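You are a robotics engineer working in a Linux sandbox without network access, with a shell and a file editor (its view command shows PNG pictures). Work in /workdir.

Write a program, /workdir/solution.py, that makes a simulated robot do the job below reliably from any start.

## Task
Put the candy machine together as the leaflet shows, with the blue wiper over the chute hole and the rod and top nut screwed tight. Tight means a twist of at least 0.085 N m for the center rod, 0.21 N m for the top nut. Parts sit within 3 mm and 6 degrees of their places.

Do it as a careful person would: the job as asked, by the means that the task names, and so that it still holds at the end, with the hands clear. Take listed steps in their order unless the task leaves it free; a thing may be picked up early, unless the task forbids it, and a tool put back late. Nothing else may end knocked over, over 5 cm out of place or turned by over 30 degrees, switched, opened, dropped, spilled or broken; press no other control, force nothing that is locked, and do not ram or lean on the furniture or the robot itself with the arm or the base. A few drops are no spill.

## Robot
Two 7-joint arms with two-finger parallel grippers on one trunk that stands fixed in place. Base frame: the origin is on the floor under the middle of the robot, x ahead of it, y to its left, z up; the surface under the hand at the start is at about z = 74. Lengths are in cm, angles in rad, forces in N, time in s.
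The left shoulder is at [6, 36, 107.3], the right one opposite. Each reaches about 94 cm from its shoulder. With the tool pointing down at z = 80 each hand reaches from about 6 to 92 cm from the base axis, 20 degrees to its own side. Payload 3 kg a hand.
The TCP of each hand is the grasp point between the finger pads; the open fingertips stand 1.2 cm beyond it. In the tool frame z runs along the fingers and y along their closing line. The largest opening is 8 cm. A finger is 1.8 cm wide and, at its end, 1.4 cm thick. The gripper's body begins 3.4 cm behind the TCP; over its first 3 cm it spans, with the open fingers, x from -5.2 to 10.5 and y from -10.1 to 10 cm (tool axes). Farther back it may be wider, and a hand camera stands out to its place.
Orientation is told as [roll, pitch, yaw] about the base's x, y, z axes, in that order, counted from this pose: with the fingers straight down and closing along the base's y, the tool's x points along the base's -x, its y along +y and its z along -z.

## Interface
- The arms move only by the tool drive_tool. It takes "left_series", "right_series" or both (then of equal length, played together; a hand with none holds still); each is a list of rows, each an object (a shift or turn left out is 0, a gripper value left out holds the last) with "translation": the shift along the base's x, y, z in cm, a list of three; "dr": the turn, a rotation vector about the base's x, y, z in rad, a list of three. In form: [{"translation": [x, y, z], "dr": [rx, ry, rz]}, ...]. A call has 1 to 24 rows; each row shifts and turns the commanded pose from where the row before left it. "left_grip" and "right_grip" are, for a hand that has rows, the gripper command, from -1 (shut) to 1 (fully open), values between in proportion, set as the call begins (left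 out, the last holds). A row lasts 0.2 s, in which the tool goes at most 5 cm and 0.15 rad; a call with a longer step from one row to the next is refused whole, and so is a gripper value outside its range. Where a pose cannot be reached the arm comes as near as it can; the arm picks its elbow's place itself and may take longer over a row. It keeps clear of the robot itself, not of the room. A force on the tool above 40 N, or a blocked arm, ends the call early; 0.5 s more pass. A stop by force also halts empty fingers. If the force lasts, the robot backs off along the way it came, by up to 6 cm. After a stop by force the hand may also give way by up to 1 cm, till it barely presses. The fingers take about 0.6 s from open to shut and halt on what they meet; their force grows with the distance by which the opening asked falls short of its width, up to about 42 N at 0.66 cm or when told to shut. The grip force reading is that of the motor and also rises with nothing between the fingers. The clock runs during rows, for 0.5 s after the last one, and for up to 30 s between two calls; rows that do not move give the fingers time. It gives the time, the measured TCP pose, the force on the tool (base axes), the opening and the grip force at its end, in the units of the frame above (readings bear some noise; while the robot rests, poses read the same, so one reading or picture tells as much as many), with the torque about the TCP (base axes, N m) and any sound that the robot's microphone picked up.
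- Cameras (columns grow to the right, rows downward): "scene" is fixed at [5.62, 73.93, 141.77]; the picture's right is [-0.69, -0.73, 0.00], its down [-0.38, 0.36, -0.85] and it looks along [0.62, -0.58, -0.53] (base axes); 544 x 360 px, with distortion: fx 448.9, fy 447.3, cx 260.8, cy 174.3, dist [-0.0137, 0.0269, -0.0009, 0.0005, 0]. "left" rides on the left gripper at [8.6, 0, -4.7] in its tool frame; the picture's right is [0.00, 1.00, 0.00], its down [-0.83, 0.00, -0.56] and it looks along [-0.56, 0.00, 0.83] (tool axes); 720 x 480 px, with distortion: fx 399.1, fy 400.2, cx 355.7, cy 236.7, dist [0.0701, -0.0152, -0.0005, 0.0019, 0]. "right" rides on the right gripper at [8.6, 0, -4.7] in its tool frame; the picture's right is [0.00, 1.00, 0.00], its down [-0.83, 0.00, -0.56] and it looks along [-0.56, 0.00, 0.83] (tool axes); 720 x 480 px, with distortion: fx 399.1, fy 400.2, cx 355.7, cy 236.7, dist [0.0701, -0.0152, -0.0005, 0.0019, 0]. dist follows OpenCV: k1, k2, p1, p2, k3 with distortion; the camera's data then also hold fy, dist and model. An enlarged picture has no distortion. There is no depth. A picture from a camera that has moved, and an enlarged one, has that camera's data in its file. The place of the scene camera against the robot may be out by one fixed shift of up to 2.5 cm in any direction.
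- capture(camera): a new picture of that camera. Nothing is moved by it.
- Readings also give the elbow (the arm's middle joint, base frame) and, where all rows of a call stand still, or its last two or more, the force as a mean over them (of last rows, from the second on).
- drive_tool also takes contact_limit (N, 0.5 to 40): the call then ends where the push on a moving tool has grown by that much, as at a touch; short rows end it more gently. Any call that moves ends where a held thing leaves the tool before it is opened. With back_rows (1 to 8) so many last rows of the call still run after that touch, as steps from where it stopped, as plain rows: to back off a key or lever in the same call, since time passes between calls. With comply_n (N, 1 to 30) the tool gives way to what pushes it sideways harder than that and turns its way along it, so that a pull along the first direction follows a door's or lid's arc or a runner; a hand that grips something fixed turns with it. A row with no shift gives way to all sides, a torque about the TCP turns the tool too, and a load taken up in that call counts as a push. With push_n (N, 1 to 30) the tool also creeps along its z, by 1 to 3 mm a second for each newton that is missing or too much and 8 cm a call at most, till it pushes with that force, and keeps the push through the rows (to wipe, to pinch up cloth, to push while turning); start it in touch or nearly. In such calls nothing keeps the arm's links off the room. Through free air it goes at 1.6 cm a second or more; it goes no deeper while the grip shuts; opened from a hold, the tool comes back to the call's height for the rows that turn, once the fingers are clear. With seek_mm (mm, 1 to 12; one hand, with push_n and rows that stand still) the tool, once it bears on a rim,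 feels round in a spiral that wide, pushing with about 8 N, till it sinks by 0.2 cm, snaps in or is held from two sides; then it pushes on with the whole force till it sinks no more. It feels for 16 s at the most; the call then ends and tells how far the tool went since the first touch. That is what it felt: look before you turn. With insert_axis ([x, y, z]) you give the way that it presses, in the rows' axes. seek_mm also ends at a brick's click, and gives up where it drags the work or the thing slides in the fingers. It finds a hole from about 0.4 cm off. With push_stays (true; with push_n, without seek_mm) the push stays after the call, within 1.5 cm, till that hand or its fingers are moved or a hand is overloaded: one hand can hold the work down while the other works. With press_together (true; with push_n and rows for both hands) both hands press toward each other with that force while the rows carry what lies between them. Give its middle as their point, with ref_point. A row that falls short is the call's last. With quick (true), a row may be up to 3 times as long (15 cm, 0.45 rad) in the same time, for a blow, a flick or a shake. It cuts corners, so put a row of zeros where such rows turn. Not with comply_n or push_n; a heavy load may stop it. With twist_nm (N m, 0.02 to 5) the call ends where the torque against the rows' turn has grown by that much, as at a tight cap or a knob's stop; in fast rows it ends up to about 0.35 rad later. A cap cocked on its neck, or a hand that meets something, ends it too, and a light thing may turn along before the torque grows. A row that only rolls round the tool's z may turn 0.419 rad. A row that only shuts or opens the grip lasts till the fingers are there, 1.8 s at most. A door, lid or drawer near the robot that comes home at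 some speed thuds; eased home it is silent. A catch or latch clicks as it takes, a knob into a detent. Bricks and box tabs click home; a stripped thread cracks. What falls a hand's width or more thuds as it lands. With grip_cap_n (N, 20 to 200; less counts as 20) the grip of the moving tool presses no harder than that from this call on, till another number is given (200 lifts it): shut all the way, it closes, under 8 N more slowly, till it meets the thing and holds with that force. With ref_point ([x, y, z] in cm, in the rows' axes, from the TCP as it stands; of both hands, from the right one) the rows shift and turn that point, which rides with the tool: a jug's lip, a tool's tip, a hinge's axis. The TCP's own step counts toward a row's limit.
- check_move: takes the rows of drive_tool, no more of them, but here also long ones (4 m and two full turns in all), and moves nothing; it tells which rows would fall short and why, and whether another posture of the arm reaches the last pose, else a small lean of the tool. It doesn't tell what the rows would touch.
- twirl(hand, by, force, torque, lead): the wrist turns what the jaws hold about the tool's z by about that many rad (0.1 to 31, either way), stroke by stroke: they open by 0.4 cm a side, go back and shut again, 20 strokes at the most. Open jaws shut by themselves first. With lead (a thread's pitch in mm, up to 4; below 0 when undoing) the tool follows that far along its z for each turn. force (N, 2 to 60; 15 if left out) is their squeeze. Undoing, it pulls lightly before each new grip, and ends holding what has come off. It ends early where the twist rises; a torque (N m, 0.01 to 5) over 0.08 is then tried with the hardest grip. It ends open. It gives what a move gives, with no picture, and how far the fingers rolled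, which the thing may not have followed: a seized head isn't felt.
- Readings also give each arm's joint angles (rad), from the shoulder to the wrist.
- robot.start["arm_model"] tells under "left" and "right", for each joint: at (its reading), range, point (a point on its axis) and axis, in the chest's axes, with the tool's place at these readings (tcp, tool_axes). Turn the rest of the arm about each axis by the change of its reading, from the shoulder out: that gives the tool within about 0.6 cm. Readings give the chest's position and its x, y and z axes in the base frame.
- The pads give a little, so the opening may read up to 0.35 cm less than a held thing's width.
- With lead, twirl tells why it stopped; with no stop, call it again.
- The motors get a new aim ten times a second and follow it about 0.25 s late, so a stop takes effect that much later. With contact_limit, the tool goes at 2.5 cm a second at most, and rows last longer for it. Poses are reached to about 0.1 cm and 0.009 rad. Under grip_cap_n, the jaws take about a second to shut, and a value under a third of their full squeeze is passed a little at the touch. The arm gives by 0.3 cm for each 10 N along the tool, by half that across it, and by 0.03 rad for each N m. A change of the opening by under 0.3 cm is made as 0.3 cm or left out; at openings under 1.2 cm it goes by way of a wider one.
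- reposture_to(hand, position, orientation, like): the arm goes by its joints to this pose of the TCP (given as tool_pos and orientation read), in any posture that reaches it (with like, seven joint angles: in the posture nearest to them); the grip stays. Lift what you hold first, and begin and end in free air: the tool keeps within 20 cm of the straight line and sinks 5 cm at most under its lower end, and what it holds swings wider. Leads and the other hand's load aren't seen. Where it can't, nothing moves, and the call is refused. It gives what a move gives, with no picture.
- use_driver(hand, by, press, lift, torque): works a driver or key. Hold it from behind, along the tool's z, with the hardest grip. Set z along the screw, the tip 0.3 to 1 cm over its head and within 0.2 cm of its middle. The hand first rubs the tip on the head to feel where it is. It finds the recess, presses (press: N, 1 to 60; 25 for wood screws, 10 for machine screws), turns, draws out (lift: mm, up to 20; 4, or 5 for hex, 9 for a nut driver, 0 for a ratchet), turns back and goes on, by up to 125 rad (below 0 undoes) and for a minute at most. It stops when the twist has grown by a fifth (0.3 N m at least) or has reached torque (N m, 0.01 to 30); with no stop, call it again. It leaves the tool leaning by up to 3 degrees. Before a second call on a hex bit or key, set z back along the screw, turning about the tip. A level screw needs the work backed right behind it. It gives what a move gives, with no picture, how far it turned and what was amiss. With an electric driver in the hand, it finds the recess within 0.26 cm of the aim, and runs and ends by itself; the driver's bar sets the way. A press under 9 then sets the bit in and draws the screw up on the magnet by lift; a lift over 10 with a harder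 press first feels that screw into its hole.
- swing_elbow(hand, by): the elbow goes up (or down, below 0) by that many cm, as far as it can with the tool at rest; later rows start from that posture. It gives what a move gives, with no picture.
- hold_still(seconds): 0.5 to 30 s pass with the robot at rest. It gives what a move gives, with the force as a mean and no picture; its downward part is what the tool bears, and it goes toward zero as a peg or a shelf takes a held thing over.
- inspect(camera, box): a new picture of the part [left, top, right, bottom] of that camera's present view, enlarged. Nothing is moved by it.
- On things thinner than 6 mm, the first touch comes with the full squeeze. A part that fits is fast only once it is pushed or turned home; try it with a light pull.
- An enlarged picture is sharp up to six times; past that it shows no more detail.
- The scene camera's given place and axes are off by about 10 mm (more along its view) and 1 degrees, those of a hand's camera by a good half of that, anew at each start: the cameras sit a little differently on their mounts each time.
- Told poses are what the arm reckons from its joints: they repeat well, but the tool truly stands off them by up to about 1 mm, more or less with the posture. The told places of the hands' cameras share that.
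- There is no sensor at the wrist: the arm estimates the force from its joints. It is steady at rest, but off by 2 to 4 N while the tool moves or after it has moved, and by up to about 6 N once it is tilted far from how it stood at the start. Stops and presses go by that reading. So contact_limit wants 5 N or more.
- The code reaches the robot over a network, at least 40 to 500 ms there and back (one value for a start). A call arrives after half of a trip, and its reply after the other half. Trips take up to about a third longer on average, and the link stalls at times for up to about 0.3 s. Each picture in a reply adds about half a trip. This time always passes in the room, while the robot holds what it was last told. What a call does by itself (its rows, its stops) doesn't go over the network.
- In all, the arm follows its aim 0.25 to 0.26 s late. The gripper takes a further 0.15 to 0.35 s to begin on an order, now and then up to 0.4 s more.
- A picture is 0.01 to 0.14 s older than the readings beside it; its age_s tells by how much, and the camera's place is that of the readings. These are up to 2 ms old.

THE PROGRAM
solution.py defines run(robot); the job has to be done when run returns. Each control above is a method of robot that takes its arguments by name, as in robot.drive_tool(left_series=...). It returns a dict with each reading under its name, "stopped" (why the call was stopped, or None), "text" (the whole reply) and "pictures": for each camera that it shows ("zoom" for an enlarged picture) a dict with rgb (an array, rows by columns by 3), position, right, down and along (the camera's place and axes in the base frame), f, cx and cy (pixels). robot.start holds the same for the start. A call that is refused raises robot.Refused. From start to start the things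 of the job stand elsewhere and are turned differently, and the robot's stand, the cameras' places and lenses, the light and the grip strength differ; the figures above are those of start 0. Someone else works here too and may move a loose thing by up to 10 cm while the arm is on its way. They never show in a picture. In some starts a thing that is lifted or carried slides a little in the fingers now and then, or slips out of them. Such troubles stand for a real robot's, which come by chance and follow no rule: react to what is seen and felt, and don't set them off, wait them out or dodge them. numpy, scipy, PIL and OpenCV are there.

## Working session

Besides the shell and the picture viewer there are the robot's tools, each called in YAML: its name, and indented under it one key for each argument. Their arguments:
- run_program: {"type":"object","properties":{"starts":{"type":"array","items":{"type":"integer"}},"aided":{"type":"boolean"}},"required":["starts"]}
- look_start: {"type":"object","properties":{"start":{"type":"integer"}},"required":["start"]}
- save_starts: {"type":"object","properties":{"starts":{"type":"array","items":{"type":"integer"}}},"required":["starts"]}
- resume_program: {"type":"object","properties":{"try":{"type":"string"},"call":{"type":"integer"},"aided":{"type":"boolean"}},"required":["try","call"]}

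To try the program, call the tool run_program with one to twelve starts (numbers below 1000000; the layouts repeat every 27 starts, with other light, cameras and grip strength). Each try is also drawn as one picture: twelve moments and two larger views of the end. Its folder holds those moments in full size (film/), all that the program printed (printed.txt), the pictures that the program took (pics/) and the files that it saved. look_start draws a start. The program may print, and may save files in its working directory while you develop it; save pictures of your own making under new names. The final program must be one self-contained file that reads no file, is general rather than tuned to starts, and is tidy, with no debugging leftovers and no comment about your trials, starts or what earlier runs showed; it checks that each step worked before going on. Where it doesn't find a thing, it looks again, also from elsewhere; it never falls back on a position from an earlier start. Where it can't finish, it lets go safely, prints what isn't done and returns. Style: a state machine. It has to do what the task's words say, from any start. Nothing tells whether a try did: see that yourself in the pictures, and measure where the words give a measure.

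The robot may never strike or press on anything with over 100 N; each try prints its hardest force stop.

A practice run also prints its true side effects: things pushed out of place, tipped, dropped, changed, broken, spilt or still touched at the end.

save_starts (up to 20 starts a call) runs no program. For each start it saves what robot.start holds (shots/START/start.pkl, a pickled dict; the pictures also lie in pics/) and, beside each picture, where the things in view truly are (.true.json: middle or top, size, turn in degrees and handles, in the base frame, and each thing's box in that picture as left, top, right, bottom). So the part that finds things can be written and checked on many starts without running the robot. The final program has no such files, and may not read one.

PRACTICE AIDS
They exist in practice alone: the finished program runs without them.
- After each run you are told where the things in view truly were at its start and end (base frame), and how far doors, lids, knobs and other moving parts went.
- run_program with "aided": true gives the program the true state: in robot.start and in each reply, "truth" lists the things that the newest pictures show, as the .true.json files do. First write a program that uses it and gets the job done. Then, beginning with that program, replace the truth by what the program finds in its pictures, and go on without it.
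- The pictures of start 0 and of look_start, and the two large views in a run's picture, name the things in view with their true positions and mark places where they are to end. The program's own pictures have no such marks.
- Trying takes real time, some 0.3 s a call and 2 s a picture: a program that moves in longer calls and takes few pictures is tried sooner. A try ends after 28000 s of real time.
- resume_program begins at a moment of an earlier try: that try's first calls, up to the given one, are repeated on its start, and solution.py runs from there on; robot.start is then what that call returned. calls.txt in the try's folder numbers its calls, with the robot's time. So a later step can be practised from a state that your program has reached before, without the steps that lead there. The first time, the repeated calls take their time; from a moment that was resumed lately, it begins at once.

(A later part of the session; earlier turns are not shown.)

resume_program:
  try: "019_start0"
  call: 448
  aided: true

```text
start 0: the program ran to its end; ended at 1215 s after 330 calls; force stops 0; side effects: none; picture: runs/020_start0/film.png
truly, at the start (base frame, cm): drive gear middle [59.2, -18.5, 76.3], turned -175.0 degrees; portion wheel middle [67.2, -5.4, 76.1], turned 81.0 degrees; wiper middle [67.3, -31.2, 75.8], turned -75.0 degrees; globe middle [73.5, 50.7, 80.5], turned 146.0 degrees; globe lid middle [73.6, 23.8, 75.7], turned 106.0 degrees; catch dish middle [60.3, 25.9, 75.9], turned -144.0 degrees; center rod middle [74.1, -28.4, 80.3], turned 2.0 degrees; top nut middle [80.1, 0.3, 75.1], turned 89.0 degrees; wheel board middle [68.6, -17.6, 75.1], turned -88.0 degrees; candy machine base middle [70.8, 10.2, 80.5], turned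 -90.0 degrees; candy machine handle middle [74.0, 3.4, 78.1], turned to -720.0 degrees (shut -720.0, open 720.0); globe board middle [67.5, 38.5, 74.4], turned -92.0 degrees
truly, at the end (base frame, cm): drive gear middle [74.0, 10.1, 82.4], turned -31.0 degrees; portion wheel middle [74.0, 10.2, 83.0], turned -31.0 degrees; wiper middle [72.4, 10.1, 85.1], turned -90.0 degrees; globe middle [73.5, 50.7, 80.5], turned 146.0 degrees; globe lid middle [73.6, 23.8, 75.7], turned 106.0 degrees; catch dish middle [60.3, 25.9, 75.9], turned -144.0 degrees; center rod middle [74.0, 10.1, 91.5], turned 133.0 degrees; top nut middle [80.1, 0.3, 75.1], turned 89.0 degrees; candy machine base middle [70.8, 10.2, 80.5], turned -91.0 degrees; candy machine handle middle [73.8, 3.3, 78.1], turned to -720.0 degrees (shut -720.0, open 720.0); candy machine leaflet middle [93.8, 14.1, 87.3], turned -91.0 degrees; wheel board middle [68.6, -17.6, 75.1], turned -88.0 degrees; globe board middle [67.5, 38.5, 74.4], turned -92.0 degrees
truly, parts that move: candy machine handle turns from -720 (shut) to 720 (open) degrees: -720 at the start, -720 to -720 on the way, -720 at the end
```

resume_program:
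  try: "019_start9"
  call: 649
  aided: true

```text
start 9: the program ran to its end; ended at 1609 s after 330 calls; force stops 0; side effects: none; picture: runs/021_start9/film.png
truly, at the start (base frame, cm): drive gear middle [58.1, -29.1, 76.1], turned 34.0 degrees; portion wheel middle [74.0, -17.5, 76.1], turned -21.0 degrees; wiper middle [69.7, -39.7, 75.8], turned -26.0 degrees; globe middle [76.1, 44.5, 80.4], turned -153.0 degrees; globe lid middle [63.0, 39.3, 75.7], turned 87.0 degrees; catch dish middle [70.3, 14.5, 75.9], turned -47.0 degrees; center rod middle [76.4, -38.0, 80.3], turned 13.0 degrees; top nut middle [71.4, -30.2, 76.0], turned -121.0 degrees; candy machine base middle [70.8, 0.2, 80.5], turned -90.0 degrees; candy machine handle middle [74.0, -6.6, 78.1], turned to -720.0 degrees (shut -720.0, open 720.0); wheel board middle [69.0, -28.4, 75.1], turned -77.0 degrees; globe board middle [71.6, 28.9, 74.4], turned -85.0 degrees
truly, at the end (base frame, cm): drive gear middle [74.0, 0.3, 82.4], turned 149.0 degrees; portion wheel middle [74.0, 0.3, 83.0], turned -91.0 degrees; wiper middle [72.4, 0.2, 85.1], turned -90.0 degrees; globe middle [74.0, 0.2, 89.2], turned 126.0 degrees; globe lid middle [74.0, 0.1, 95.0], turned -68.0 degrees; catch dish middle [70.3, 14.5, 75.9], turned -47.0 degrees; center rod middle [73.9, 0.2, 91.5], turned 118.0 degrees; top nut middle [73.9, 0.2, 96.9], turned -163.0 degrees; candy machine base middle [70.7, 0.2, 80.5], turned -91.0 degrees; candy machine handle middle [73.9, -6.6, 78.1], turned to -720.0 degrees (shut -720.0, open 720.0); candy machine leaflet middle [94.6, 0.2, 87.3], turned -90.0 degrees; globe board middle [71.6, 28.9, 74.4], turned -85.0 degrees; wheel board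 middle [69.0, -28.4, 75.1], turned -77.0 degrees
truly, parts that move: candy machine handle turns from -720 (shut) to 720 (open) degrees: -720 at the start, -720 to -720 on the way, -720 at the end
```

```bash
cd /workdir; for r in 020_start0 021_start9; do echo "--- $r"; grep -vE "^    [lr] |^left|^right|^chest|^t:|^ >|^  refine" runs/$r/log.txt | sed "s/'//g; s/center rod/rod/; s/nter rod/rod/; s/ine base/base/; s/lobe lid/lid/" | cut -c1-190; done
```

```text
--- 020_start0
open 0.5s [0.2  0.2  0.21 0.2  0.2  0.2 ] 3s [0.2  0.21 0.2  0.2 ]
{wiper: (-89.0, 85.1), globe: (146.0, 80.5), lid: (106.0, 75.7), rod: (137.0, 91.5), top nut: (89.0, 75.1), base: (-90.0, 80.5)}
free 0.25 [0.12 0.13]
free 0.5 [0.21 0.21]
free 0.75 [0.16 0.16]
free 1.0 [0.13 0.13]
free 1.25 [0.14 0.13]
free 1.5 [0.24 0.23]
free back [-0.01 -0.02]
shut [0.06 0.13] 41.9
fwd 0.05 [0.4  0.36] [0.1 0.3 0.7] {wiper: (-89.0, 85.1), globe: (146.0, 80.5), lid: (106.0, 75.7), rod: (134.0, 91.5), top nut: (89.0, 75.1), base: (-90.0, 80.5)}
fwd 0.13 [0.32 0.32] [ 3.1 -2.6  1.2] {wiper: (-89.0, 85.1), globe: (146.0, 80.5), lid: (106.0, 75.7), rod: (134.0, 91.5), top nut: (89.0, 75.1), base: (-90.0, 80.5)}
fwd 0.21 [0.27 0.23] [-0.7 -1.5  1.3] {wiper: (-89.0, 85.1), globe: (146.0, 80.5), lid: (106.0, 75.7), rod: (134.0, 91.5), top nut: (89.0, 75.1), base: (-90.0, 80.5)}
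fwd 0.28 [0.22 0.12] [ 3.  -2.6  0.9] {wiper: (-89.0, 85.1), globe: (146.0, 80.5), lid: (106.0, 75.7), rod: (134.0, 91.5), top nut: (89.0, 75.1), base: (-90.0, 80.5)}
fwd 0.36 [0.25 0.17] [ 2.5 -2.3  0.8] {wiper: (-89.0, 85.1), globe: (146.0, 80.5), lid: (106.0, 75.7), rod: (134.0, 91.5), top nut: (89.0, 75.1), base: (-90.0, 80.5)}
fwd 0.43 [0.29 0.17] [ 0.9 -0.8  1.1] {wiper: (-89.0, 85.1), globe: (146.0, 80.5), lid: (106.0, 75.7), rod: (134.0, 91.5), top nut: (89.0, 75.1), base: (-90.0, 80.5)}
fwd 0.51 [ 0.05 -0.02] [ 2.3 -2.8  1. ] {wiper: (-89.0, 85.1), globe: (146.0, 80.5), lid: (106.0, 75.7), rod: (134.0, 91.5), top nut: (89.0, 75.1), base: (-90.0, 80.5)}
fwd 0.58 [0.38 0.26] [ 0.5 -1.4  1.9] {wiper: (-89.0, 85.1), globe: (146.0, 80.5), lid: (106.0, 75.7), rod: (134.0, 91.5), top nut: (89.0, 75.1), base: (-90.0, 80.5)}
fwd 0.66 [0.25 0.13] [-0.6  0.   1.5] {wiper: (-89.0, 85.1), globe: (146.0, 80.5), lid: (106.0, 75.7), rod: (134.0, 91.5), top nut: (89.0, 75.1), base: (-90.0, 80.5)}
fwd 0.73 [0.27 0.17] [ 2.5 -1.3  2. ] {wiper: (-89.0, 85.1), globe: (146.0, 80.5), lid: (106.0, 75.7), rod: (134.0, 91.5), top nut: (89.0, 75.1), base: (-90.0, 80.5)}
fwd 0.81 [0.42 0.3 ] [0.1 0.4 2.2] {wiper: (-89.0, 85.1), globe: (146.0, 80.5), lid: (106.0, 75.7), rod: (134.0, 91.5), top nut: (89.0, 75.1), base: (-90.0, 80.5)}
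fwd 0.88 [0.22 0.13] [ 0.5 -1.2  1.5] {wiper: (-89.0, 85.1), globe: (146.0, 80.5), lid: (106.0, 75.7), rod: (134.0, 91.5), top nut: (89.0, 75.1), base: (-90.0, 80.5)}
fwd 0.96 [0.15 0.07] [ 0.2 -0.7  1.8] {wiper: (-89.0, 85.1), globe: (146.0, 80.5), lid: (106.0, 75.7), rod: (134.0, 91.5), top nut: (89.0, 75.1), base: (-90.0, 80.5)}
fwd 1.04 [0.15 0.08] [-0.8  0.   0.3] {wiper: (-89.0, 85.1), globe: (146.0, 80.5), lid: (106.0, 75.7), rod: (134.0, 91.5), top nut: (89.0, 75.1), base: (-90.0, 80.5)}
fwd 1.11 [0.44 0.35] [ 0.3 -1.7  0.6] {wiper: (-89.0, 85.1), globe: (146.0, 80.5), lid: (106.0, 75.7), rod: (134.0, 91.5), top nut: (89.0, 75.1), base: (-91.0, 80.5)}
fwd 1.18 [0.3  0.21] [ 0.  -0.2  0.9] {wiper: (-89.0, 85.1), globe: (146.0, 80.5), lid: (106.0, 75.7), rod: (134.0, 91.5), top nut: (89.0, 75.1), base: (-91.0, 80.5)}
fwd 1.26 [0.32 0.23] [ 0.  -0.8  1.4] {wiper: (-89.0, 85.1), globe: (146.0, 80.5), lid: (106.0, 75.7), rod: (134.0, 91.5), top nut: (89.0, 75.1), base: (-91.0, 80.5)}
fwd 1.33 [0.26 0.18] [0.4 0.3 1.7] {wiper: (-89.0, 85.1), globe: (146.0, 80.5), lid: (106.0, 75.7), rod: (134.0, 91.5), top nut: (89.0, 75.1), base: (-91.0, 80.5)}
fwd 1.41 [0.4 0.3] [0.6 0.2 0.2] {wiper: (-89.0, 85.1), globe: (146.0, 80.5), lid: (106.0, 75.7), rod: (134.0, 91.5), top nut: (89.0, 75.1), base: (-91.0, 80.5)}
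fwd 1.49 [0.27 0.19] [ 0.2  0.3 -0.2] {wiper: (-89.0, 85.1), globe: (146.0, 80.5), lid: (106.0, 75.7), rod: (134.0, 91.5), top nut: (89.0, 75.1), base: (-91.0, 80.5)}
opened [0.16 0.16] {wiper: (-89.0, 85.1), globe: (146.0, 80.5), lid: (106.0, 75.7), rod: (134.0, 91.5), top nut: (89.0, 75.1), base: (-91.0, 80.5)}
cap 0.2 stop 0.04 [0.02] [0.27] [0.25] {wiper: (-89.0, 85.1), globe: (146.0, 80.5), lid: (106.0, 75.7), rod: (139.0, 91.5), top nut: (89.0, 75.1), base: (-91.0, 80.5)}
cap 0.25 stop 0.13 [0.22] [0.16] [0.18] {wiper: (-89.0, 85.1), globe: (146.0, 80.5), lid: (106.0, 75.7), rod: (138.0, 91.5), top nut: (89.0, 75.1), base: (-91.0, 80.5)}
cap 0.3 stop 0.15 [0.25] [0.17] [0.17] {wiper: (-89.0, 85.1), globe: (146.0, 80.5), lid: (106.0, 75.7), rod: (140.0, 91.5), top nut: (89.0, 75.1), base: (-91.0, 80.5)}
cap 0.4 stop 1.09 [0.17] [0.11] [0.09] {wiper: (-89.0, 85.1), globe: (146.0, 80.5), lid: (106.0, 75.7), rod: (136.0, 91.5), top nut: (89.0, 75.1), base: (-91.0, 80.5)}
cap 0.5 ran 1.69 [0.26] [0.23] [0.03] {wiper: (-89.0, 85.1), globe: (146.0, 80.5), lid: (106.0, 75.7), rod: (134.0, 91.5), top nut: (89.0, 75.1), base: (-91.0, 80.5)}
free fwd [0.01 0.02]
shut [-0.06 -0.09]
rev 1.46 [-0.13 -0.13] {wiper: (-89.0, 85.1), globe: (146.0, 80.5), lid: (106.0, 75.7), rod: (136.0, 91.5), top nut: (89.0, 75.1), base: (-91.0, 80.5)}
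rev 1.42 [-0.11 -0.12] {wiper: (-89.0, 85.1), globe: (146.0, 80.5), lid: (106.0, 75.7), rod: (138.0, 91.5), top nut: (89.0, 75.1), base: (-91.0, 80.5)}
rev 1.38 [-0.19 -0.2 ] {wiper: (-89.0, 85.1), globe: (146.0, 80.5), lid: (106.0, 75.7), rod: (140.0, 91.5), top nut: (89.0, 75.1), base: (-91.0, 80.5)}
rev 1.34 [-0.13 -0.14] {wiper: (-89.0, 85.1), globe: (146.0, 80.5), lid: (106.0, 75.7), rod: (142.0, 91.5), top nut: (89.0, 75.1), base: (-91.0, 80.5)}
rev 1.3 [-0.17 -0.16] {wiper: (-89.0, 85.1), globe: (146.0, 80.5), lid: (106.0, 75.7), rod: (145.0, 91.5), top nut: (89.0, 75.1), base: (-91.0, 80.5)}
rev 1.26 [-0.13 -0.12] {wiper: (-89.0, 85.1), globe: (146.0, 80.5), lid: (106.0, 75.7), rod: (147.0, 91.5), top nut: (89.0, 75.1), base: (-91.0, 80.5)}
rev 1.22 [-0.15 -0.16] {wiper: (-89.0, 85.1), globe: (146.0, 80.5), lid: (106.0, 75.7), rod: (150.0, 91.5), top nut: (89.0, 75.1), base: (-91.0, 80.5)}
rev 1.18 [-0.09 -0.11] {wiper: (-89.0, 85.1), globe: (146.0, 80.5), lid: (106.0, 75.7), rod: (152.0, 91.5), top nut: (89.0, 75.1), base: (-91.0, 80.5)}
rev 1.14 [-0.04 -0.04] {wiper: (-89.0, 85.1), globe: (146.0, 80.5), lid: (106.0, 75.7), rod: (155.0, 91.5), top nut: (89.0, 75.1), base: (-91.0, 80.5)}
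rev 1.1 [0.06 0.07] {wiper: (-89.0, 85.1), globe: (146.0, 80.5), lid: (106.0, 75.7), rod: (158.0, 91.5), top nut: (89.0, 75.1), base: (-91.0, 80.5)}
rev 1.06 [0.03 0.03] {wiper: (-89.0, 85.1), globe: (146.0, 80.5), lid: (106.0, 75.7), rod: (160.0, 91.5), top nut: (89.0, 75.1), base: (-91.0, 80.5)}
rev 1.02 [-0.02 -0.02] {wiper: (-89.0, 85.1), globe: (146.0, 80.5), lid: (106.0, 75.7), rod: (163.0, 91.5), top nut: (89.0, 75.1), base: (-91.0, 80.5)}
rev 0.98 [0.09 0.09] {wiper: (-89.0, 85.1), globe: (146.0, 80.5), lid: (106.0, 75.7), rod: (166.0, 91.5), top nut: (89.0, 75.1), base: (-91.0, 80.5)}
rev 0.94 [0.04 0.03] {wiper: (-89.0, 85.1), globe: (146.0, 80.5), lid: (106.0, 75.7), rod: (168.0, 91.5), top nut: (89.0, 75.1), base: (-91.0, 80.5)}
rev 0.91 [0.04 0.04] {wiper: (-89.0, 85.1), globe: (146.0, 80.5), lid: (106.0, 75.7), rod: (171.0, 91.5), top nut: (89.0, 75.1), base: (-91.0, 80.5)}
opened [0.05 0.06] {wiper: (-89.0, 85.1), globe: (146.0, 80.5), lid: (106.0, 75.7), rod: (171.0, 91.5), top nut: (89.0, 75.1), base: (-91.0, 80.5)}
shut [0.18 0.17]
fwd 0.05 [0.15 0.15] {wiper: (-89.0, 85.1), globe: (146.0, 80.5), lid: (106.0, 75.7), rod: (168.0, 91.5), top nut: (89.0, 75.1), base: (-91.0, 80.5)}
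fwd 0.1 [0.02 0.01] {wiper: (-89.0, 85.1), globe: (146.0, 80.5), lid: (106.0, 75.7), rod: (165.0, 91.5), top nut: (89.0, 75.1), base: (-91.0, 80.5)}
fwd 0.15 [-0.07 -0.08] {wiper: (-89.0, 85.1), globe: (146.0, 80.5), lid: (106.0, 75.7), rod: (162.0, 91.5), top nut: (89.0, 75.1), base: (-91.0, 80.5)}
fwd 0.2 [0.01 0.02] {wiper: (-89.0, 85.1), globe: (146.0, 80.5), lid: (106.0, 75.7), rod: (159.0, 91.5), top nut: (89.0, 75.1), base: (-91.0, 80.5)}
fwd 0.24 [0.05 0.05] {wiper: (-89.0, 85.1), globe: (146.0, 80.5), lid: (106.0, 75.7), rod: (156.0, 91.5), top nut: (89.0, 75.1), base: (-91.0, 80.5)}
fwd 0.3 [0.08 0.08] {wiper: (-89.0, 85.1), globe: (146.0, 80.5), lid: (106.0, 75.7), rod: (153.0, 91.5), top nut: (89.0, 75.1), base: (-91.0, 80.5)}
fwd 0.34 [0.15 0.16] {wiper: (-89.0, 85.1), globe: (146.0, 80.5), lid: (106.0, 75.7), rod: (150.0, 91.5), top nut: (89.0, 75.1), base: (-91.0, 80.5)}
fwd 0.39 [0.17 0.18] {wiper: (-89.0, 85.1), globe: (146.0, 80.5), lid: (106.0, 75.7), rod: (147.0, 91.5), top nut: (89.0, 75.1), base: (-91.0, 80.5)}
fwd 0.44 [0.11 0.11] {wiper: (-89.0, 85.1), globe: (146.0, 80.5), lid: (106.0, 75.7), rod: (144.0, 91.5), top nut: (89.0, 75.1), base: (-91.0, 80.5)}
fwd 0.5 [0.02 0.02] {wiper: (-89.0, 85.1), globe: (146.0, 80.5), lid: (106.0, 75.7), rod: (141.0, 91.5), top nut: (89.0, 75.1), base: (-91.0, 80.5)}
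fwd 0.54 [0.05 0.05] {wiper: (-89.0, 85.1), globe: (146.0, 80.5), lid: (106.0, 75.7), rod: (138.0, 91.5), top nut: (89.0, 75.1), base: (-91.0, 80.5)}
fwd 0.59 [0.13 0.14] {wiper: (-89.0, 85.1), globe: (146.0, 80.5), lid: (106.0, 75.7), rod: (135.0, 91.5), top nut: (89.0, 75.1), base: (-91.0, 80.5)}
fwd 0.63 [0.37 0.27] {wiper: (-89.0, 85.1), globe: (146.0, 80.5), lid: (106.0, 75.7), rod: (134.0, 91.5), top nut: (89.0, 75.1), base: (-91.0, 80.5)}
fwd 0.68 [0.31 0.22] {wiper: (-89.0, 85.1), globe: (146.0, 80.5), lid: (106.0, 75.7), rod: (133.0, 91.5), top nut: (89.0, 75.1), base: (-91.0, 80.5)}
fwd 0.73 [0.25 0.14] {wiper: (-90.0, 85.1), globe: (146.0, 80.5), lid: (106.0, 75.7), rod: (133.0, 91.5), top nut: (89.0, 75.1), base: (-91.0, 80.5)}
fwd 0.79 [0.16 0.08] {wiper: (-90.0, 85.1), globe: (146.0, 80.5), lid: (106.0, 75.7), rod: (133.0, 91.5), top nut: (89.0, 75.1), base: (-91.0, 80.5)}
fwd 0.84 [0.12 0.04] {wiper: (-90.0, 85.1), globe: (146.0, 80.5), lid: (106.0, 75.7), rod: (133.0, 91.5), top nut: (89.0, 75.1), base: (-91.0, 80.5)}
fwd 0.89 [0.14 0.05] {wiper: (-90.0, 85.1), globe: (146.0, 80.5), lid: (106.0, 75.7), rod: (133.0, 91.5), top nut: (89.0, 75.1), base: (-91.0, 80.5)}
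fwd 0.94 [0.18 0.07] {wiper: (-90.0, 85.1), globe: (146.0, 80.5), lid: (106.0, 75.7), rod: (133.0, 91.5), top nut: (89.0, 75.1), base: (-91.0, 80.5)}
fwd 1.0 [0.13 0.06] {wiper: (-90.0, 85.1), globe: (146.0, 80.5), lid: (106.0, 75.7), rod: (133.0, 91.5), top nut: (89.0, 75.1), base: (-91.0, 80.5)}
opened [0.07 0.07] {wiper: (-90.0, 85.1), globe: (146.0, 80.5), lid: (106.0, 75.7), rod: (133.0, 91.5), top nut: (89.0, 75.1), base: (-91.0, 80.5)}
--- 021_start9
open 0.5s [0.09 0.11 0.13 0.11 0.12 0.1 ] 3s [0.13 0.1  0.1  0.1 ]
{wiper: (-90.0, 85.1), globe: (126.0, 89.2), lid: (-66.0, 95.0), rod: (118.0, 91.5), top nut: (-69.0, 96.9), base: (-90.0, 80.5)}
free 0.24 [0.02 0.01]
free 0.49 [-0.12 -0.11]
free 0.75 [-0.08 -0.09]
free 0.99 [0.01 0.01]
free 1.24 [0.04 0.05]
free 1.49 [-0.02 -0.02]
free back [-0.12 -0.14]
shut [-0.13 -0.11] 26.6
fwd 0.06 [-0.03 -0.05] [ 1.2  0.3 -0.4] {wiper: (-90.0, 85.1), globe: (126.0, 89.2), lid: (-66.0, 95.0), rod: (118.0, 91.5), top nut: (-73.0, 96.9), base: (-90.0, 80.5)}
fwd 0.13 [-0.02 -0.06] [ 1.1  0.3 -0.9] {wiper: (-90.0, 85.1), globe: (126.0, 89.2), lid: (-66.0, 95.0), rod: (118.0, 91.5), top nut: (-77.0, 96.9), base: (-90.0, 80.5)}
fwd 0.21 [0.06 0.04] [ 1.2 -0.2 -1.2] {wiper: (-90.0, 85.1), globe: (126.0, 89.2), lid: (-66.0, 95.0), rod: (118.0, 91.5), top nut: (-82.0, 96.9), base: (-90.0, 80.5)}
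fwd 0.29 [0.08 0.08] [ 0.9  0.5 -1.3] {wiper: (-90.0, 85.1), globe: (126.0, 89.2), lid: (-66.0, 95.0), rod: (118.0, 91.5), top nut: (-86.0, 96.9), base: (-90.0, 80.5)}
fwd 0.36 [0.11 0.07] [ 0.5 -0.1 -1.5] {wiper: (-90.0, 85.1), globe: (126.0, 89.2), lid: (-66.0, 95.0), rod: (118.0, 91.5), top nut: (-90.0, 96.9), base: (-90.0, 80.5)}
fwd 0.44 [0.17 0.1 ] [-1.7  1.9 -1.7] {wiper: (-90.0, 85.1), globe: (126.0, 89.2), lid: (-66.0, 95.0), rod: (118.0, 91.5), top nut: (-95.0, 96.9), base: (-90.0, 80.5)}
fwd 0.51 [0.06 0.03] [ 0.6 -0.6 -2. ] {wiper: (-90.0, 85.1), globe: (126.0, 89.2), lid: (-66.0, 95.0), rod: (118.0, 91.5), top nut: (-99.0, 96.9), base: (-90.0, 80.5)}
fwd 0.58 [0.03 0.02] [-1.5  1.7 -1.9] {wiper: (-90.0, 85.1), globe: (126.0, 89.2), lid: (-67.0, 95.0), rod: (118.0, 91.5), top nut: (-103.0, 96.9), base: (-90.0, 80.5)}
fwd 0.66 [0.04 0.02] [-0.9  1.5 -2. ] {wiper: (-90.0, 85.1), globe: (126.0, 89.2), lid: (-67.0, 95.0), rod: (118.0, 91.5), top nut: (-107.0, 96.9), base: (-90.0, 80.5)}
fwd 0.74 [ 0.01 -0.01] [ 0.9 -1.1 -2.1] {wiper: (-90.0, 85.1), globe: (126.0, 89.2), lid: (-67.0, 95.0), rod: (118.0, 91.5), top nut: (-112.0, 96.9), base: (-90.0, 80.5)}
fwd 0.81 [0.07 0.04] [ 1.1 -0.9 -1.3] {wiper: (-90.0, 85.1), globe: (126.0, 89.2), lid: (-67.0, 95.0), rod: (118.0, 91.5), top nut: (-116.0, 96.9), base: (-90.0, 80.5)}
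fwd 0.88 [0.19 0.1 ] [ 1.  -1.2 -1.5] {wiper: (-90.0, 85.1), globe: (126.0, 89.2), lid: (-67.0, 95.0), rod: (118.0, 91.5), top nut: (-120.0, 96.9), base: (-90.0, 80.5)}
fwd 0.96 [0.12 0.08] [ 1.  -1.9 -1. ] {wiper: (-90.0, 85.1), globe: (126.0, 89.2), lid: (-67.0, 95.0), rod: (118.0, 91.5), top nut: (-124.0, 96.9), base: (-90.0, 80.5)}
fwd 1.03 [0.09 0.05] [ 0.6 -0.6 -1.8] {wiper: (-90.0, 85.1), globe: (126.0, 89.2), lid: (-67.0, 95.0), rod: (118.0, 91.5), top nut: (-129.0, 96.9), base: (-90.0, 80.5)}
fwd 1.1 [0.13 0.07] [ 0.6 -1.2 -1.7] {wiper: (-90.0, 85.1), globe: (126.0, 89.2), lid: (-67.0, 95.0), rod: (118.0, 91.5), top nut: (-133.0, 96.9), base: (-90.0, 80.5)}
fwd 1.18 [0.12 0.1 ] [ 0.4 -0.9 -0.7] {wiper: (-90.0, 85.1), globe: (126.0, 89.2), lid: (-67.0, 95.0), rod: (118.0, 91.5), top nut: (-137.0, 96.9), base: (-90.0, 80.5)}
fwd 1.25 [0.11 0.07] [ 1.   2.1 -0.8] {wiper: (-90.0, 85.1), globe: (126.0, 89.2), lid: (-67.0, 95.0), rod: (118.0, 91.5), top nut: (-140.0, 96.9), base: (-91.0, 80.6)}
fwd 1.33 [0.2  0.12] [ 3.8 -0.1 -1.3] {wiper: (-90.0, 85.1), globe: (126.0, 89.2), lid: (-68.0, 95.0), rod: (118.0, 91.5), top nut: (-143.0, 96.9), base: (-91.0, 80.5)}
fwd 1.41 [0.14 0.08] [ 0.  -1.2 -1.7] {wiper: (-90.0, 85.1), globe: (126.0, 89.2), lid: (-68.0, 95.0), rod: (118.0, 91.5), top nut: (-143.0, 96.9), base: (-91.0, 80.5)}
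fwd 1.48 [0.06 0.06] [ 0.  -1.  -1.5] {wiper: (-90.0, 85.1), globe: (126.0, 89.2), lid: (-68.0, 95.0), rod: (118.0, 91.5), top nut: (-144.0, 96.9), base: (-91.0, 80.5)}
opened [-0.03 -0.05] {wiper: (-90.0, 85.1), globe: (126.0, 89.2), lid: (-68.0, 95.0), rod: (118.0, 91.5), top nut: (-144.0, 96.9), base: (-91.0, 80.5)}
cap 0.2 stop 0.0 [0.03] [-0.01] [0.03] {wiper: (-90.0, 85.1), globe: (126.0, 89.2), lid: (-68.0, 95.0), rod: (118.0, 91.5), top nut: (-144.0, 96.9), base: (-91.0, 80.5)}
cap 0.25 stop 0.01 [0.06] [-0.1] [-0.05] {wiper: (-90.0, 85.1), globe: (126.0, 89.2), lid: (-68.0, 95.0), rod: (118.0, 91.5), top nut: (-144.0, 96.9), base: (-91.0, 80.5)}
cap 0.3 stop 0.03 [-0.06] [-0.13] [-0.11] {wiper: (-90.0, 85.1), globe: (126.0, 89.2), lid: (-68.0, 95.0), rod: (118.0, 91.5), top nut: (-145.0, 96.9), base: (-91.0, 80.5)}
cap 0.4 stop 0.17 [-0.1] [-0.16] [-0.09] {wiper: (-90.0, 85.1), globe: (126.0, 89.2), lid: (-68.0, 95.0), rod: (118.0, 91.5), top nut: (-153.0, 96.9), base: (-91.0, 80.5)}
cap 0.5 stop 0.26 [-0.13] [-0.08] [-0.09] {wiper: (-90.0, 85.1), globe: (126.0, 89.2), lid: (-68.0, 95.0), rod: (118.0, 91.5), top nut: (-159.0, 96.9), base: (-91.0, 80.5)}
free fwd [-0.2 -0.2]
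shut [-0.23 -0.24]
rev 1.47 [-0.27 -0.25] {wiper: (-90.0, 85.1), globe: (126.0, 89.2), lid: (-68.0, 95.0), rod: (118.0, 91.5), top nut: (-157.0, 96.9), base: (-91.0, 80.5)}
rev 1.43 [-0.32 -0.24] {wiper: (-90.0, 85.1), globe: (126.0, 89.2), lid: (-67.0, 95.0), rod: (118.0, 91.5), top nut: (-155.0, 96.9), base: (-91.0, 80.5)}
rev 1.4 [-0.27 -0.22] {wiper: (-90.0, 85.1), globe: (126.0, 89.2), lid: (-67.0, 95.0), rod: (118.0, 91.5), top nut: (-153.0, 96.9), base: (-91.0, 80.5)}
rev 1.35 [-0.24 -0.18] {wiper: (-90.0, 85.1), globe: (126.0, 89.2), lid: (-67.0, 95.0), rod: (118.0, 91.5), top nut: (-150.0, 96.9), base: (-90.0, 80.5)}
rev 1.31 [-0.23 -0.15] {wiper: (-90.0, 85.1), globe: (126.0, 89.2), lid: (-67.0, 95.0), rod: (118.0, 91.5), top nut: (-148.0, 96.9), base: (-90.0, 80.5)}
rev 1.27 [-0.21 -0.15] {wiper: (-90.0, 85.1), globe: (126.0, 89.2), lid: (-67.0, 95.0), rod: (118.0, 91.5), top nut: (-146.0, 96.9), base: (-90.0, 80.5)}
rev 1.23 [-0.22 -0.15] {wiper: (-90.0, 85.1), globe: (126.0, 89.2), lid: (-67.0, 95.0), rod: (118.0, 91.5), top nut: (-144.0, 96.9), base: (-90.0, 80.5)}
rev 1.19 [-0.18 -0.18] {wiper: (-90.0, 85.1), globe: (126.0, 89.2), lid: (-67.0, 95.0), rod: (118.0, 91.5), top nut: (-141.0, 96.9), base: (-90.0, 80.5)}
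rev 1.15 [-0.24 -0.2 ] {wiper: (-90.0, 85.1), globe: (126.0, 89.2), lid: (-67.0, 95.0), rod: (118.0, 91.5), top nut: (-139.0, 96.9), base: (-90.0, 80.5)}
rev 1.11 [-0.28 -0.27] {wiper: (-90.0, 85.1), globe: (126.0, 89.2), lid: (-67.0, 95.0), rod: (118.0, 91.5), top nut: (-137.0, 96.9), base: (-90.0, 80.5)}
rev 1.07 [-0.33 -0.27] {wiper: (-90.0, 85.1), globe: (126.0, 89.2), lid: (-66.0, 95.0), rod: (118.0, 91.5), top nut: (-134.0, 96.9), base: (-90.0, 80.5)}
rev 1.03 [-0.32 -0.26] {wiper: (-90.0, 85.1), globe: (126.0, 89.2), lid: (-66.0, 95.0), rod: (118.0, 91.5), top nut: (-132.0, 96.9), base: (-90.0, 80.5)}
rev 0.99 [-0.3  -0.26] {wiper: (-90.0, 85.1), globe: (126.0, 89.2), lid: (-66.0, 95.0), rod: (118.0, 91.5), top nut: (-130.0, 96.9), base: (-90.0, 80.5)}
rev 0.95 [-0.3  -0.26] {wiper: (-90.0, 85.1), globe: (126.0, 89.2), lid: (-66.0, 95.0), rod: (118.0, 91.5), top nut: (-128.0, 96.9), base: (-90.0, 80.5)}
rev 0.91 [-0.33 -0.26] {wiper: (-90.0, 85.1), globe: (126.0, 89.2), lid: (-66.0, 95.0), rod: (118.0, 91.5), top nut: (-125.0, 96.9), base: (-90.0, 80.5)}
opened [-0.22 -0.22] {wiper: (-90.0, 85.1), globe: (126.0, 89.2), lid: (-66.0, 95.0), rod: (118.0, 91.5), top nut: (-125.0, 96.9), base: (-90.0, 80.5)}
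shut [-0.09 -0.1 ]
fwd 0.04 [-0.03 -0.05] {wiper: (-90.0, 85.1), globe: (126.0, 89.2), lid: (-66.0, 95.0), rod: (118.0, 91.5), top nut: (-126.0, 96.9), base: (-90.0, 80.5)}
fwd 0.09 [-0.08 -0.08] {wiper: (-90.0, 85.1), globe: (126.0, 89.2), lid: (-66.0, 95.0), rod: (118.0, 91.5), top nut: (-126.0, 96.9), base: (-90.0, 80.5)}
fwd 0.14 [-0.14 -0.15] {wiper: (-90.0, 85.1), globe: (126.0, 89.2), lid: (-66.0, 95.0), rod: (118.0, 91.5), top nut: (-126.0, 96.9), base: (-90.0, 80.5)}
fwd 0.2 [-0.22 -0.26] {wiper: (-90.0, 85.1), globe: (126.0, 89.2), lid: (-66.0, 95.0), rod: (118.0, 91.5), top nut: (-125.0, 96.9), base: (-90.0, 80.5)}
fwd 0.25 [-0.23 -0.22] {wiper: (-90.0, 85.1), globe: (126.0, 89.2), lid: (-66.0, 95.0), rod: (118.0, 91.5), top nut: (-125.0, 96.9), base: (-90.0, 80.5)}
fwd 0.29 [-0.04 -0.09] {wiper: (-90.0, 85.1), globe: (126.0, 89.2), lid: (-66.0, 95.0), rod: (118.0, 91.5), top nut: (-126.0, 96.9), base: (-90.0, 80.5)}
fwd 0.34 [-0.05 -0.08] {wiper: (-90.0, 85.1), globe: (126.0, 89.2), lid: (-66.0, 95.0), rod: (118.0, 91.5), top nut: (-127.0, 96.9), base: (-90.0, 80.5)}
fwd 0.39 [-0.06 -0.1 ] {wiper: (-90.0, 85.1), globe: (126.0, 89.2), lid: (-66.0, 95.0), rod: (118.0, 91.5), top nut: (-129.0, 96.9), base: (-90.0, 80.5)}
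fwd 0.44 [-0.06 -0.09] {wiper: (-90.0, 85.1), globe: (126.0, 89.2), lid: (-67.0, 95.0), rod: (118.0, 91.5), top nut: (-132.0, 96.9), base: (-90.0, 80.5)}
fwd 0.49 [-0.05 -0.09] {wiper: (-90.0, 85.1), globe: (126.0, 89.2), lid: (-67.0, 95.0), rod: (118.0, 91.5), top nut: (-135.0, 96.9), base: (-90.0, 80.5)}
fwd 0.54 [-0.05 -0.07] {wiper: (-90.0, 85.1), globe: (126.0, 89.2), lid: (-67.0, 95.0), rod: (118.0, 91.5), top nut: (-138.0, 96.9), base: (-90.0, 80.5)}
fwd 0.58 [-0.02 -0.04] {wiper: (-90.0, 85.1), globe: (126.0, 89.2), lid: (-67.0, 95.0), rod: (118.0, 91.5), top nut: (-140.0, 96.9), base: (-90.0, 80.5)}
fwd 0.64 [-0.07 -0.08] {wiper: (-90.0, 85.1), globe: (126.0, 89.2), lid: (-67.0, 95.0), rod: (118.0, 91.5), top nut: (-143.0, 96.9), base: (-91.0, 80.5)}
fwd 0.69 [-0.05 -0.07] {wiper: (-90.0, 85.1), globe: (126.0, 89.2), lid: (-67.0, 95.0), rod: (118.0, 91.5), top nut: (-146.0, 96.9), base: (-91.0, 80.5)}
fwd 0.74 [0.08 0.  ] {wiper: (-90.0, 85.1), globe: (126.0, 89.2), lid: (-67.0, 95.0), rod: (118.0, 91.5), top nut: (-149.0, 96.9), base: (-91.0, 80.5)}
fwd 0.79 [0.06 0.  ] {wiper: (-90.0, 85.1), globe: (126.0, 89.2), lid: (-67.0, 95.0), rod: (118.0, 91.5), top nut: (-152.0, 96.9), base: (-91.0, 80.5)}
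fwd 0.84 [ 0.05 -0.01] {wiper: (-90.0, 85.1), globe: (126.0, 89.2), lid: (-67.0, 95.0), rod: (118.0, 91.5), top nut: (-154.0, 96.9), base: (-91.0, 80.5)}
fwd 0.89 [ 0.02 -0.01] {wiper: (-90.0, 85.1), globe: (126.0, 89.2), lid: (-68.0, 95.0), rod: (118.0, 91.5), top nut: (-157.0, 96.9), base: (-91.0, 80.5)}
fwd 0.94 [0.06 0.  ] {wiper: (-90.0, 85.1), globe: (126.0, 89.2), lid: (-68.0, 95.0), rod: (118.0, 91.5), top nut: (-160.0, 96.9), base: (-91.0, 80.5)}
fwd 0.98 [ 0.   -0.02] {wiper: (-90.0, 85.1), globe: (126.0, 89.2), lid: (-68.0, 95.0), rod: (117.0, 91.5), top nut: (-163.0, 96.9), base: (-91.0, 80.5)}
opened [-0.16 -0.18] {wiper: (-90.0, 85.1), globe: (126.0, 89.2), lid: (-68.0, 95.0), rod: (118.0, 91.5), top nut: (-163.0, 96.9), base: (-91.0, 80.5)}
```

```bash
cd /workdir; wc -l src/*; ls tools exp runs | head -100
```

```text
  220 src/a_geometry.py
  185 src/b_models.py
  262 src/c_vision.py
  219 src/d_hand.py
  217 src/e_room.py
  201 src/f_plan.py
  134 src/g_find.py
  133 src/h_crew.py
  200 src/i_work.py
  169 src/j_job.py
 1940 total
exp:
common.py
common_old.py
e1.py
e10.py
e11.py
e2.py
e3.py
e4.py
e5.py
e6.py
e7.py
e8.py
e9.py
full.py

runs:
003_start0
004_start0
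005_start0
006_start0
006_start11
006_start4
007_start0
008_start0
008_start1
008_start6
009_start0
009_start1
010_start14
010_start2
010_start20
011_start14
012_start14
013_start14
014_start14
015_start14
016_start14
017_start14
018_start2
019_start0
019_start1
019_start2
019_start22
019_start6
019_start9
020_start0
021_start9

tools:
ba0.py
bench_rec.py
build.sh
cal.pkl
col.py
dev.py
fing.py
fing2.py
fing3.py
geo1.py
geo2.py
geo3.py
lib0.py
py
resume.sh
sheet.py
truth.py
```

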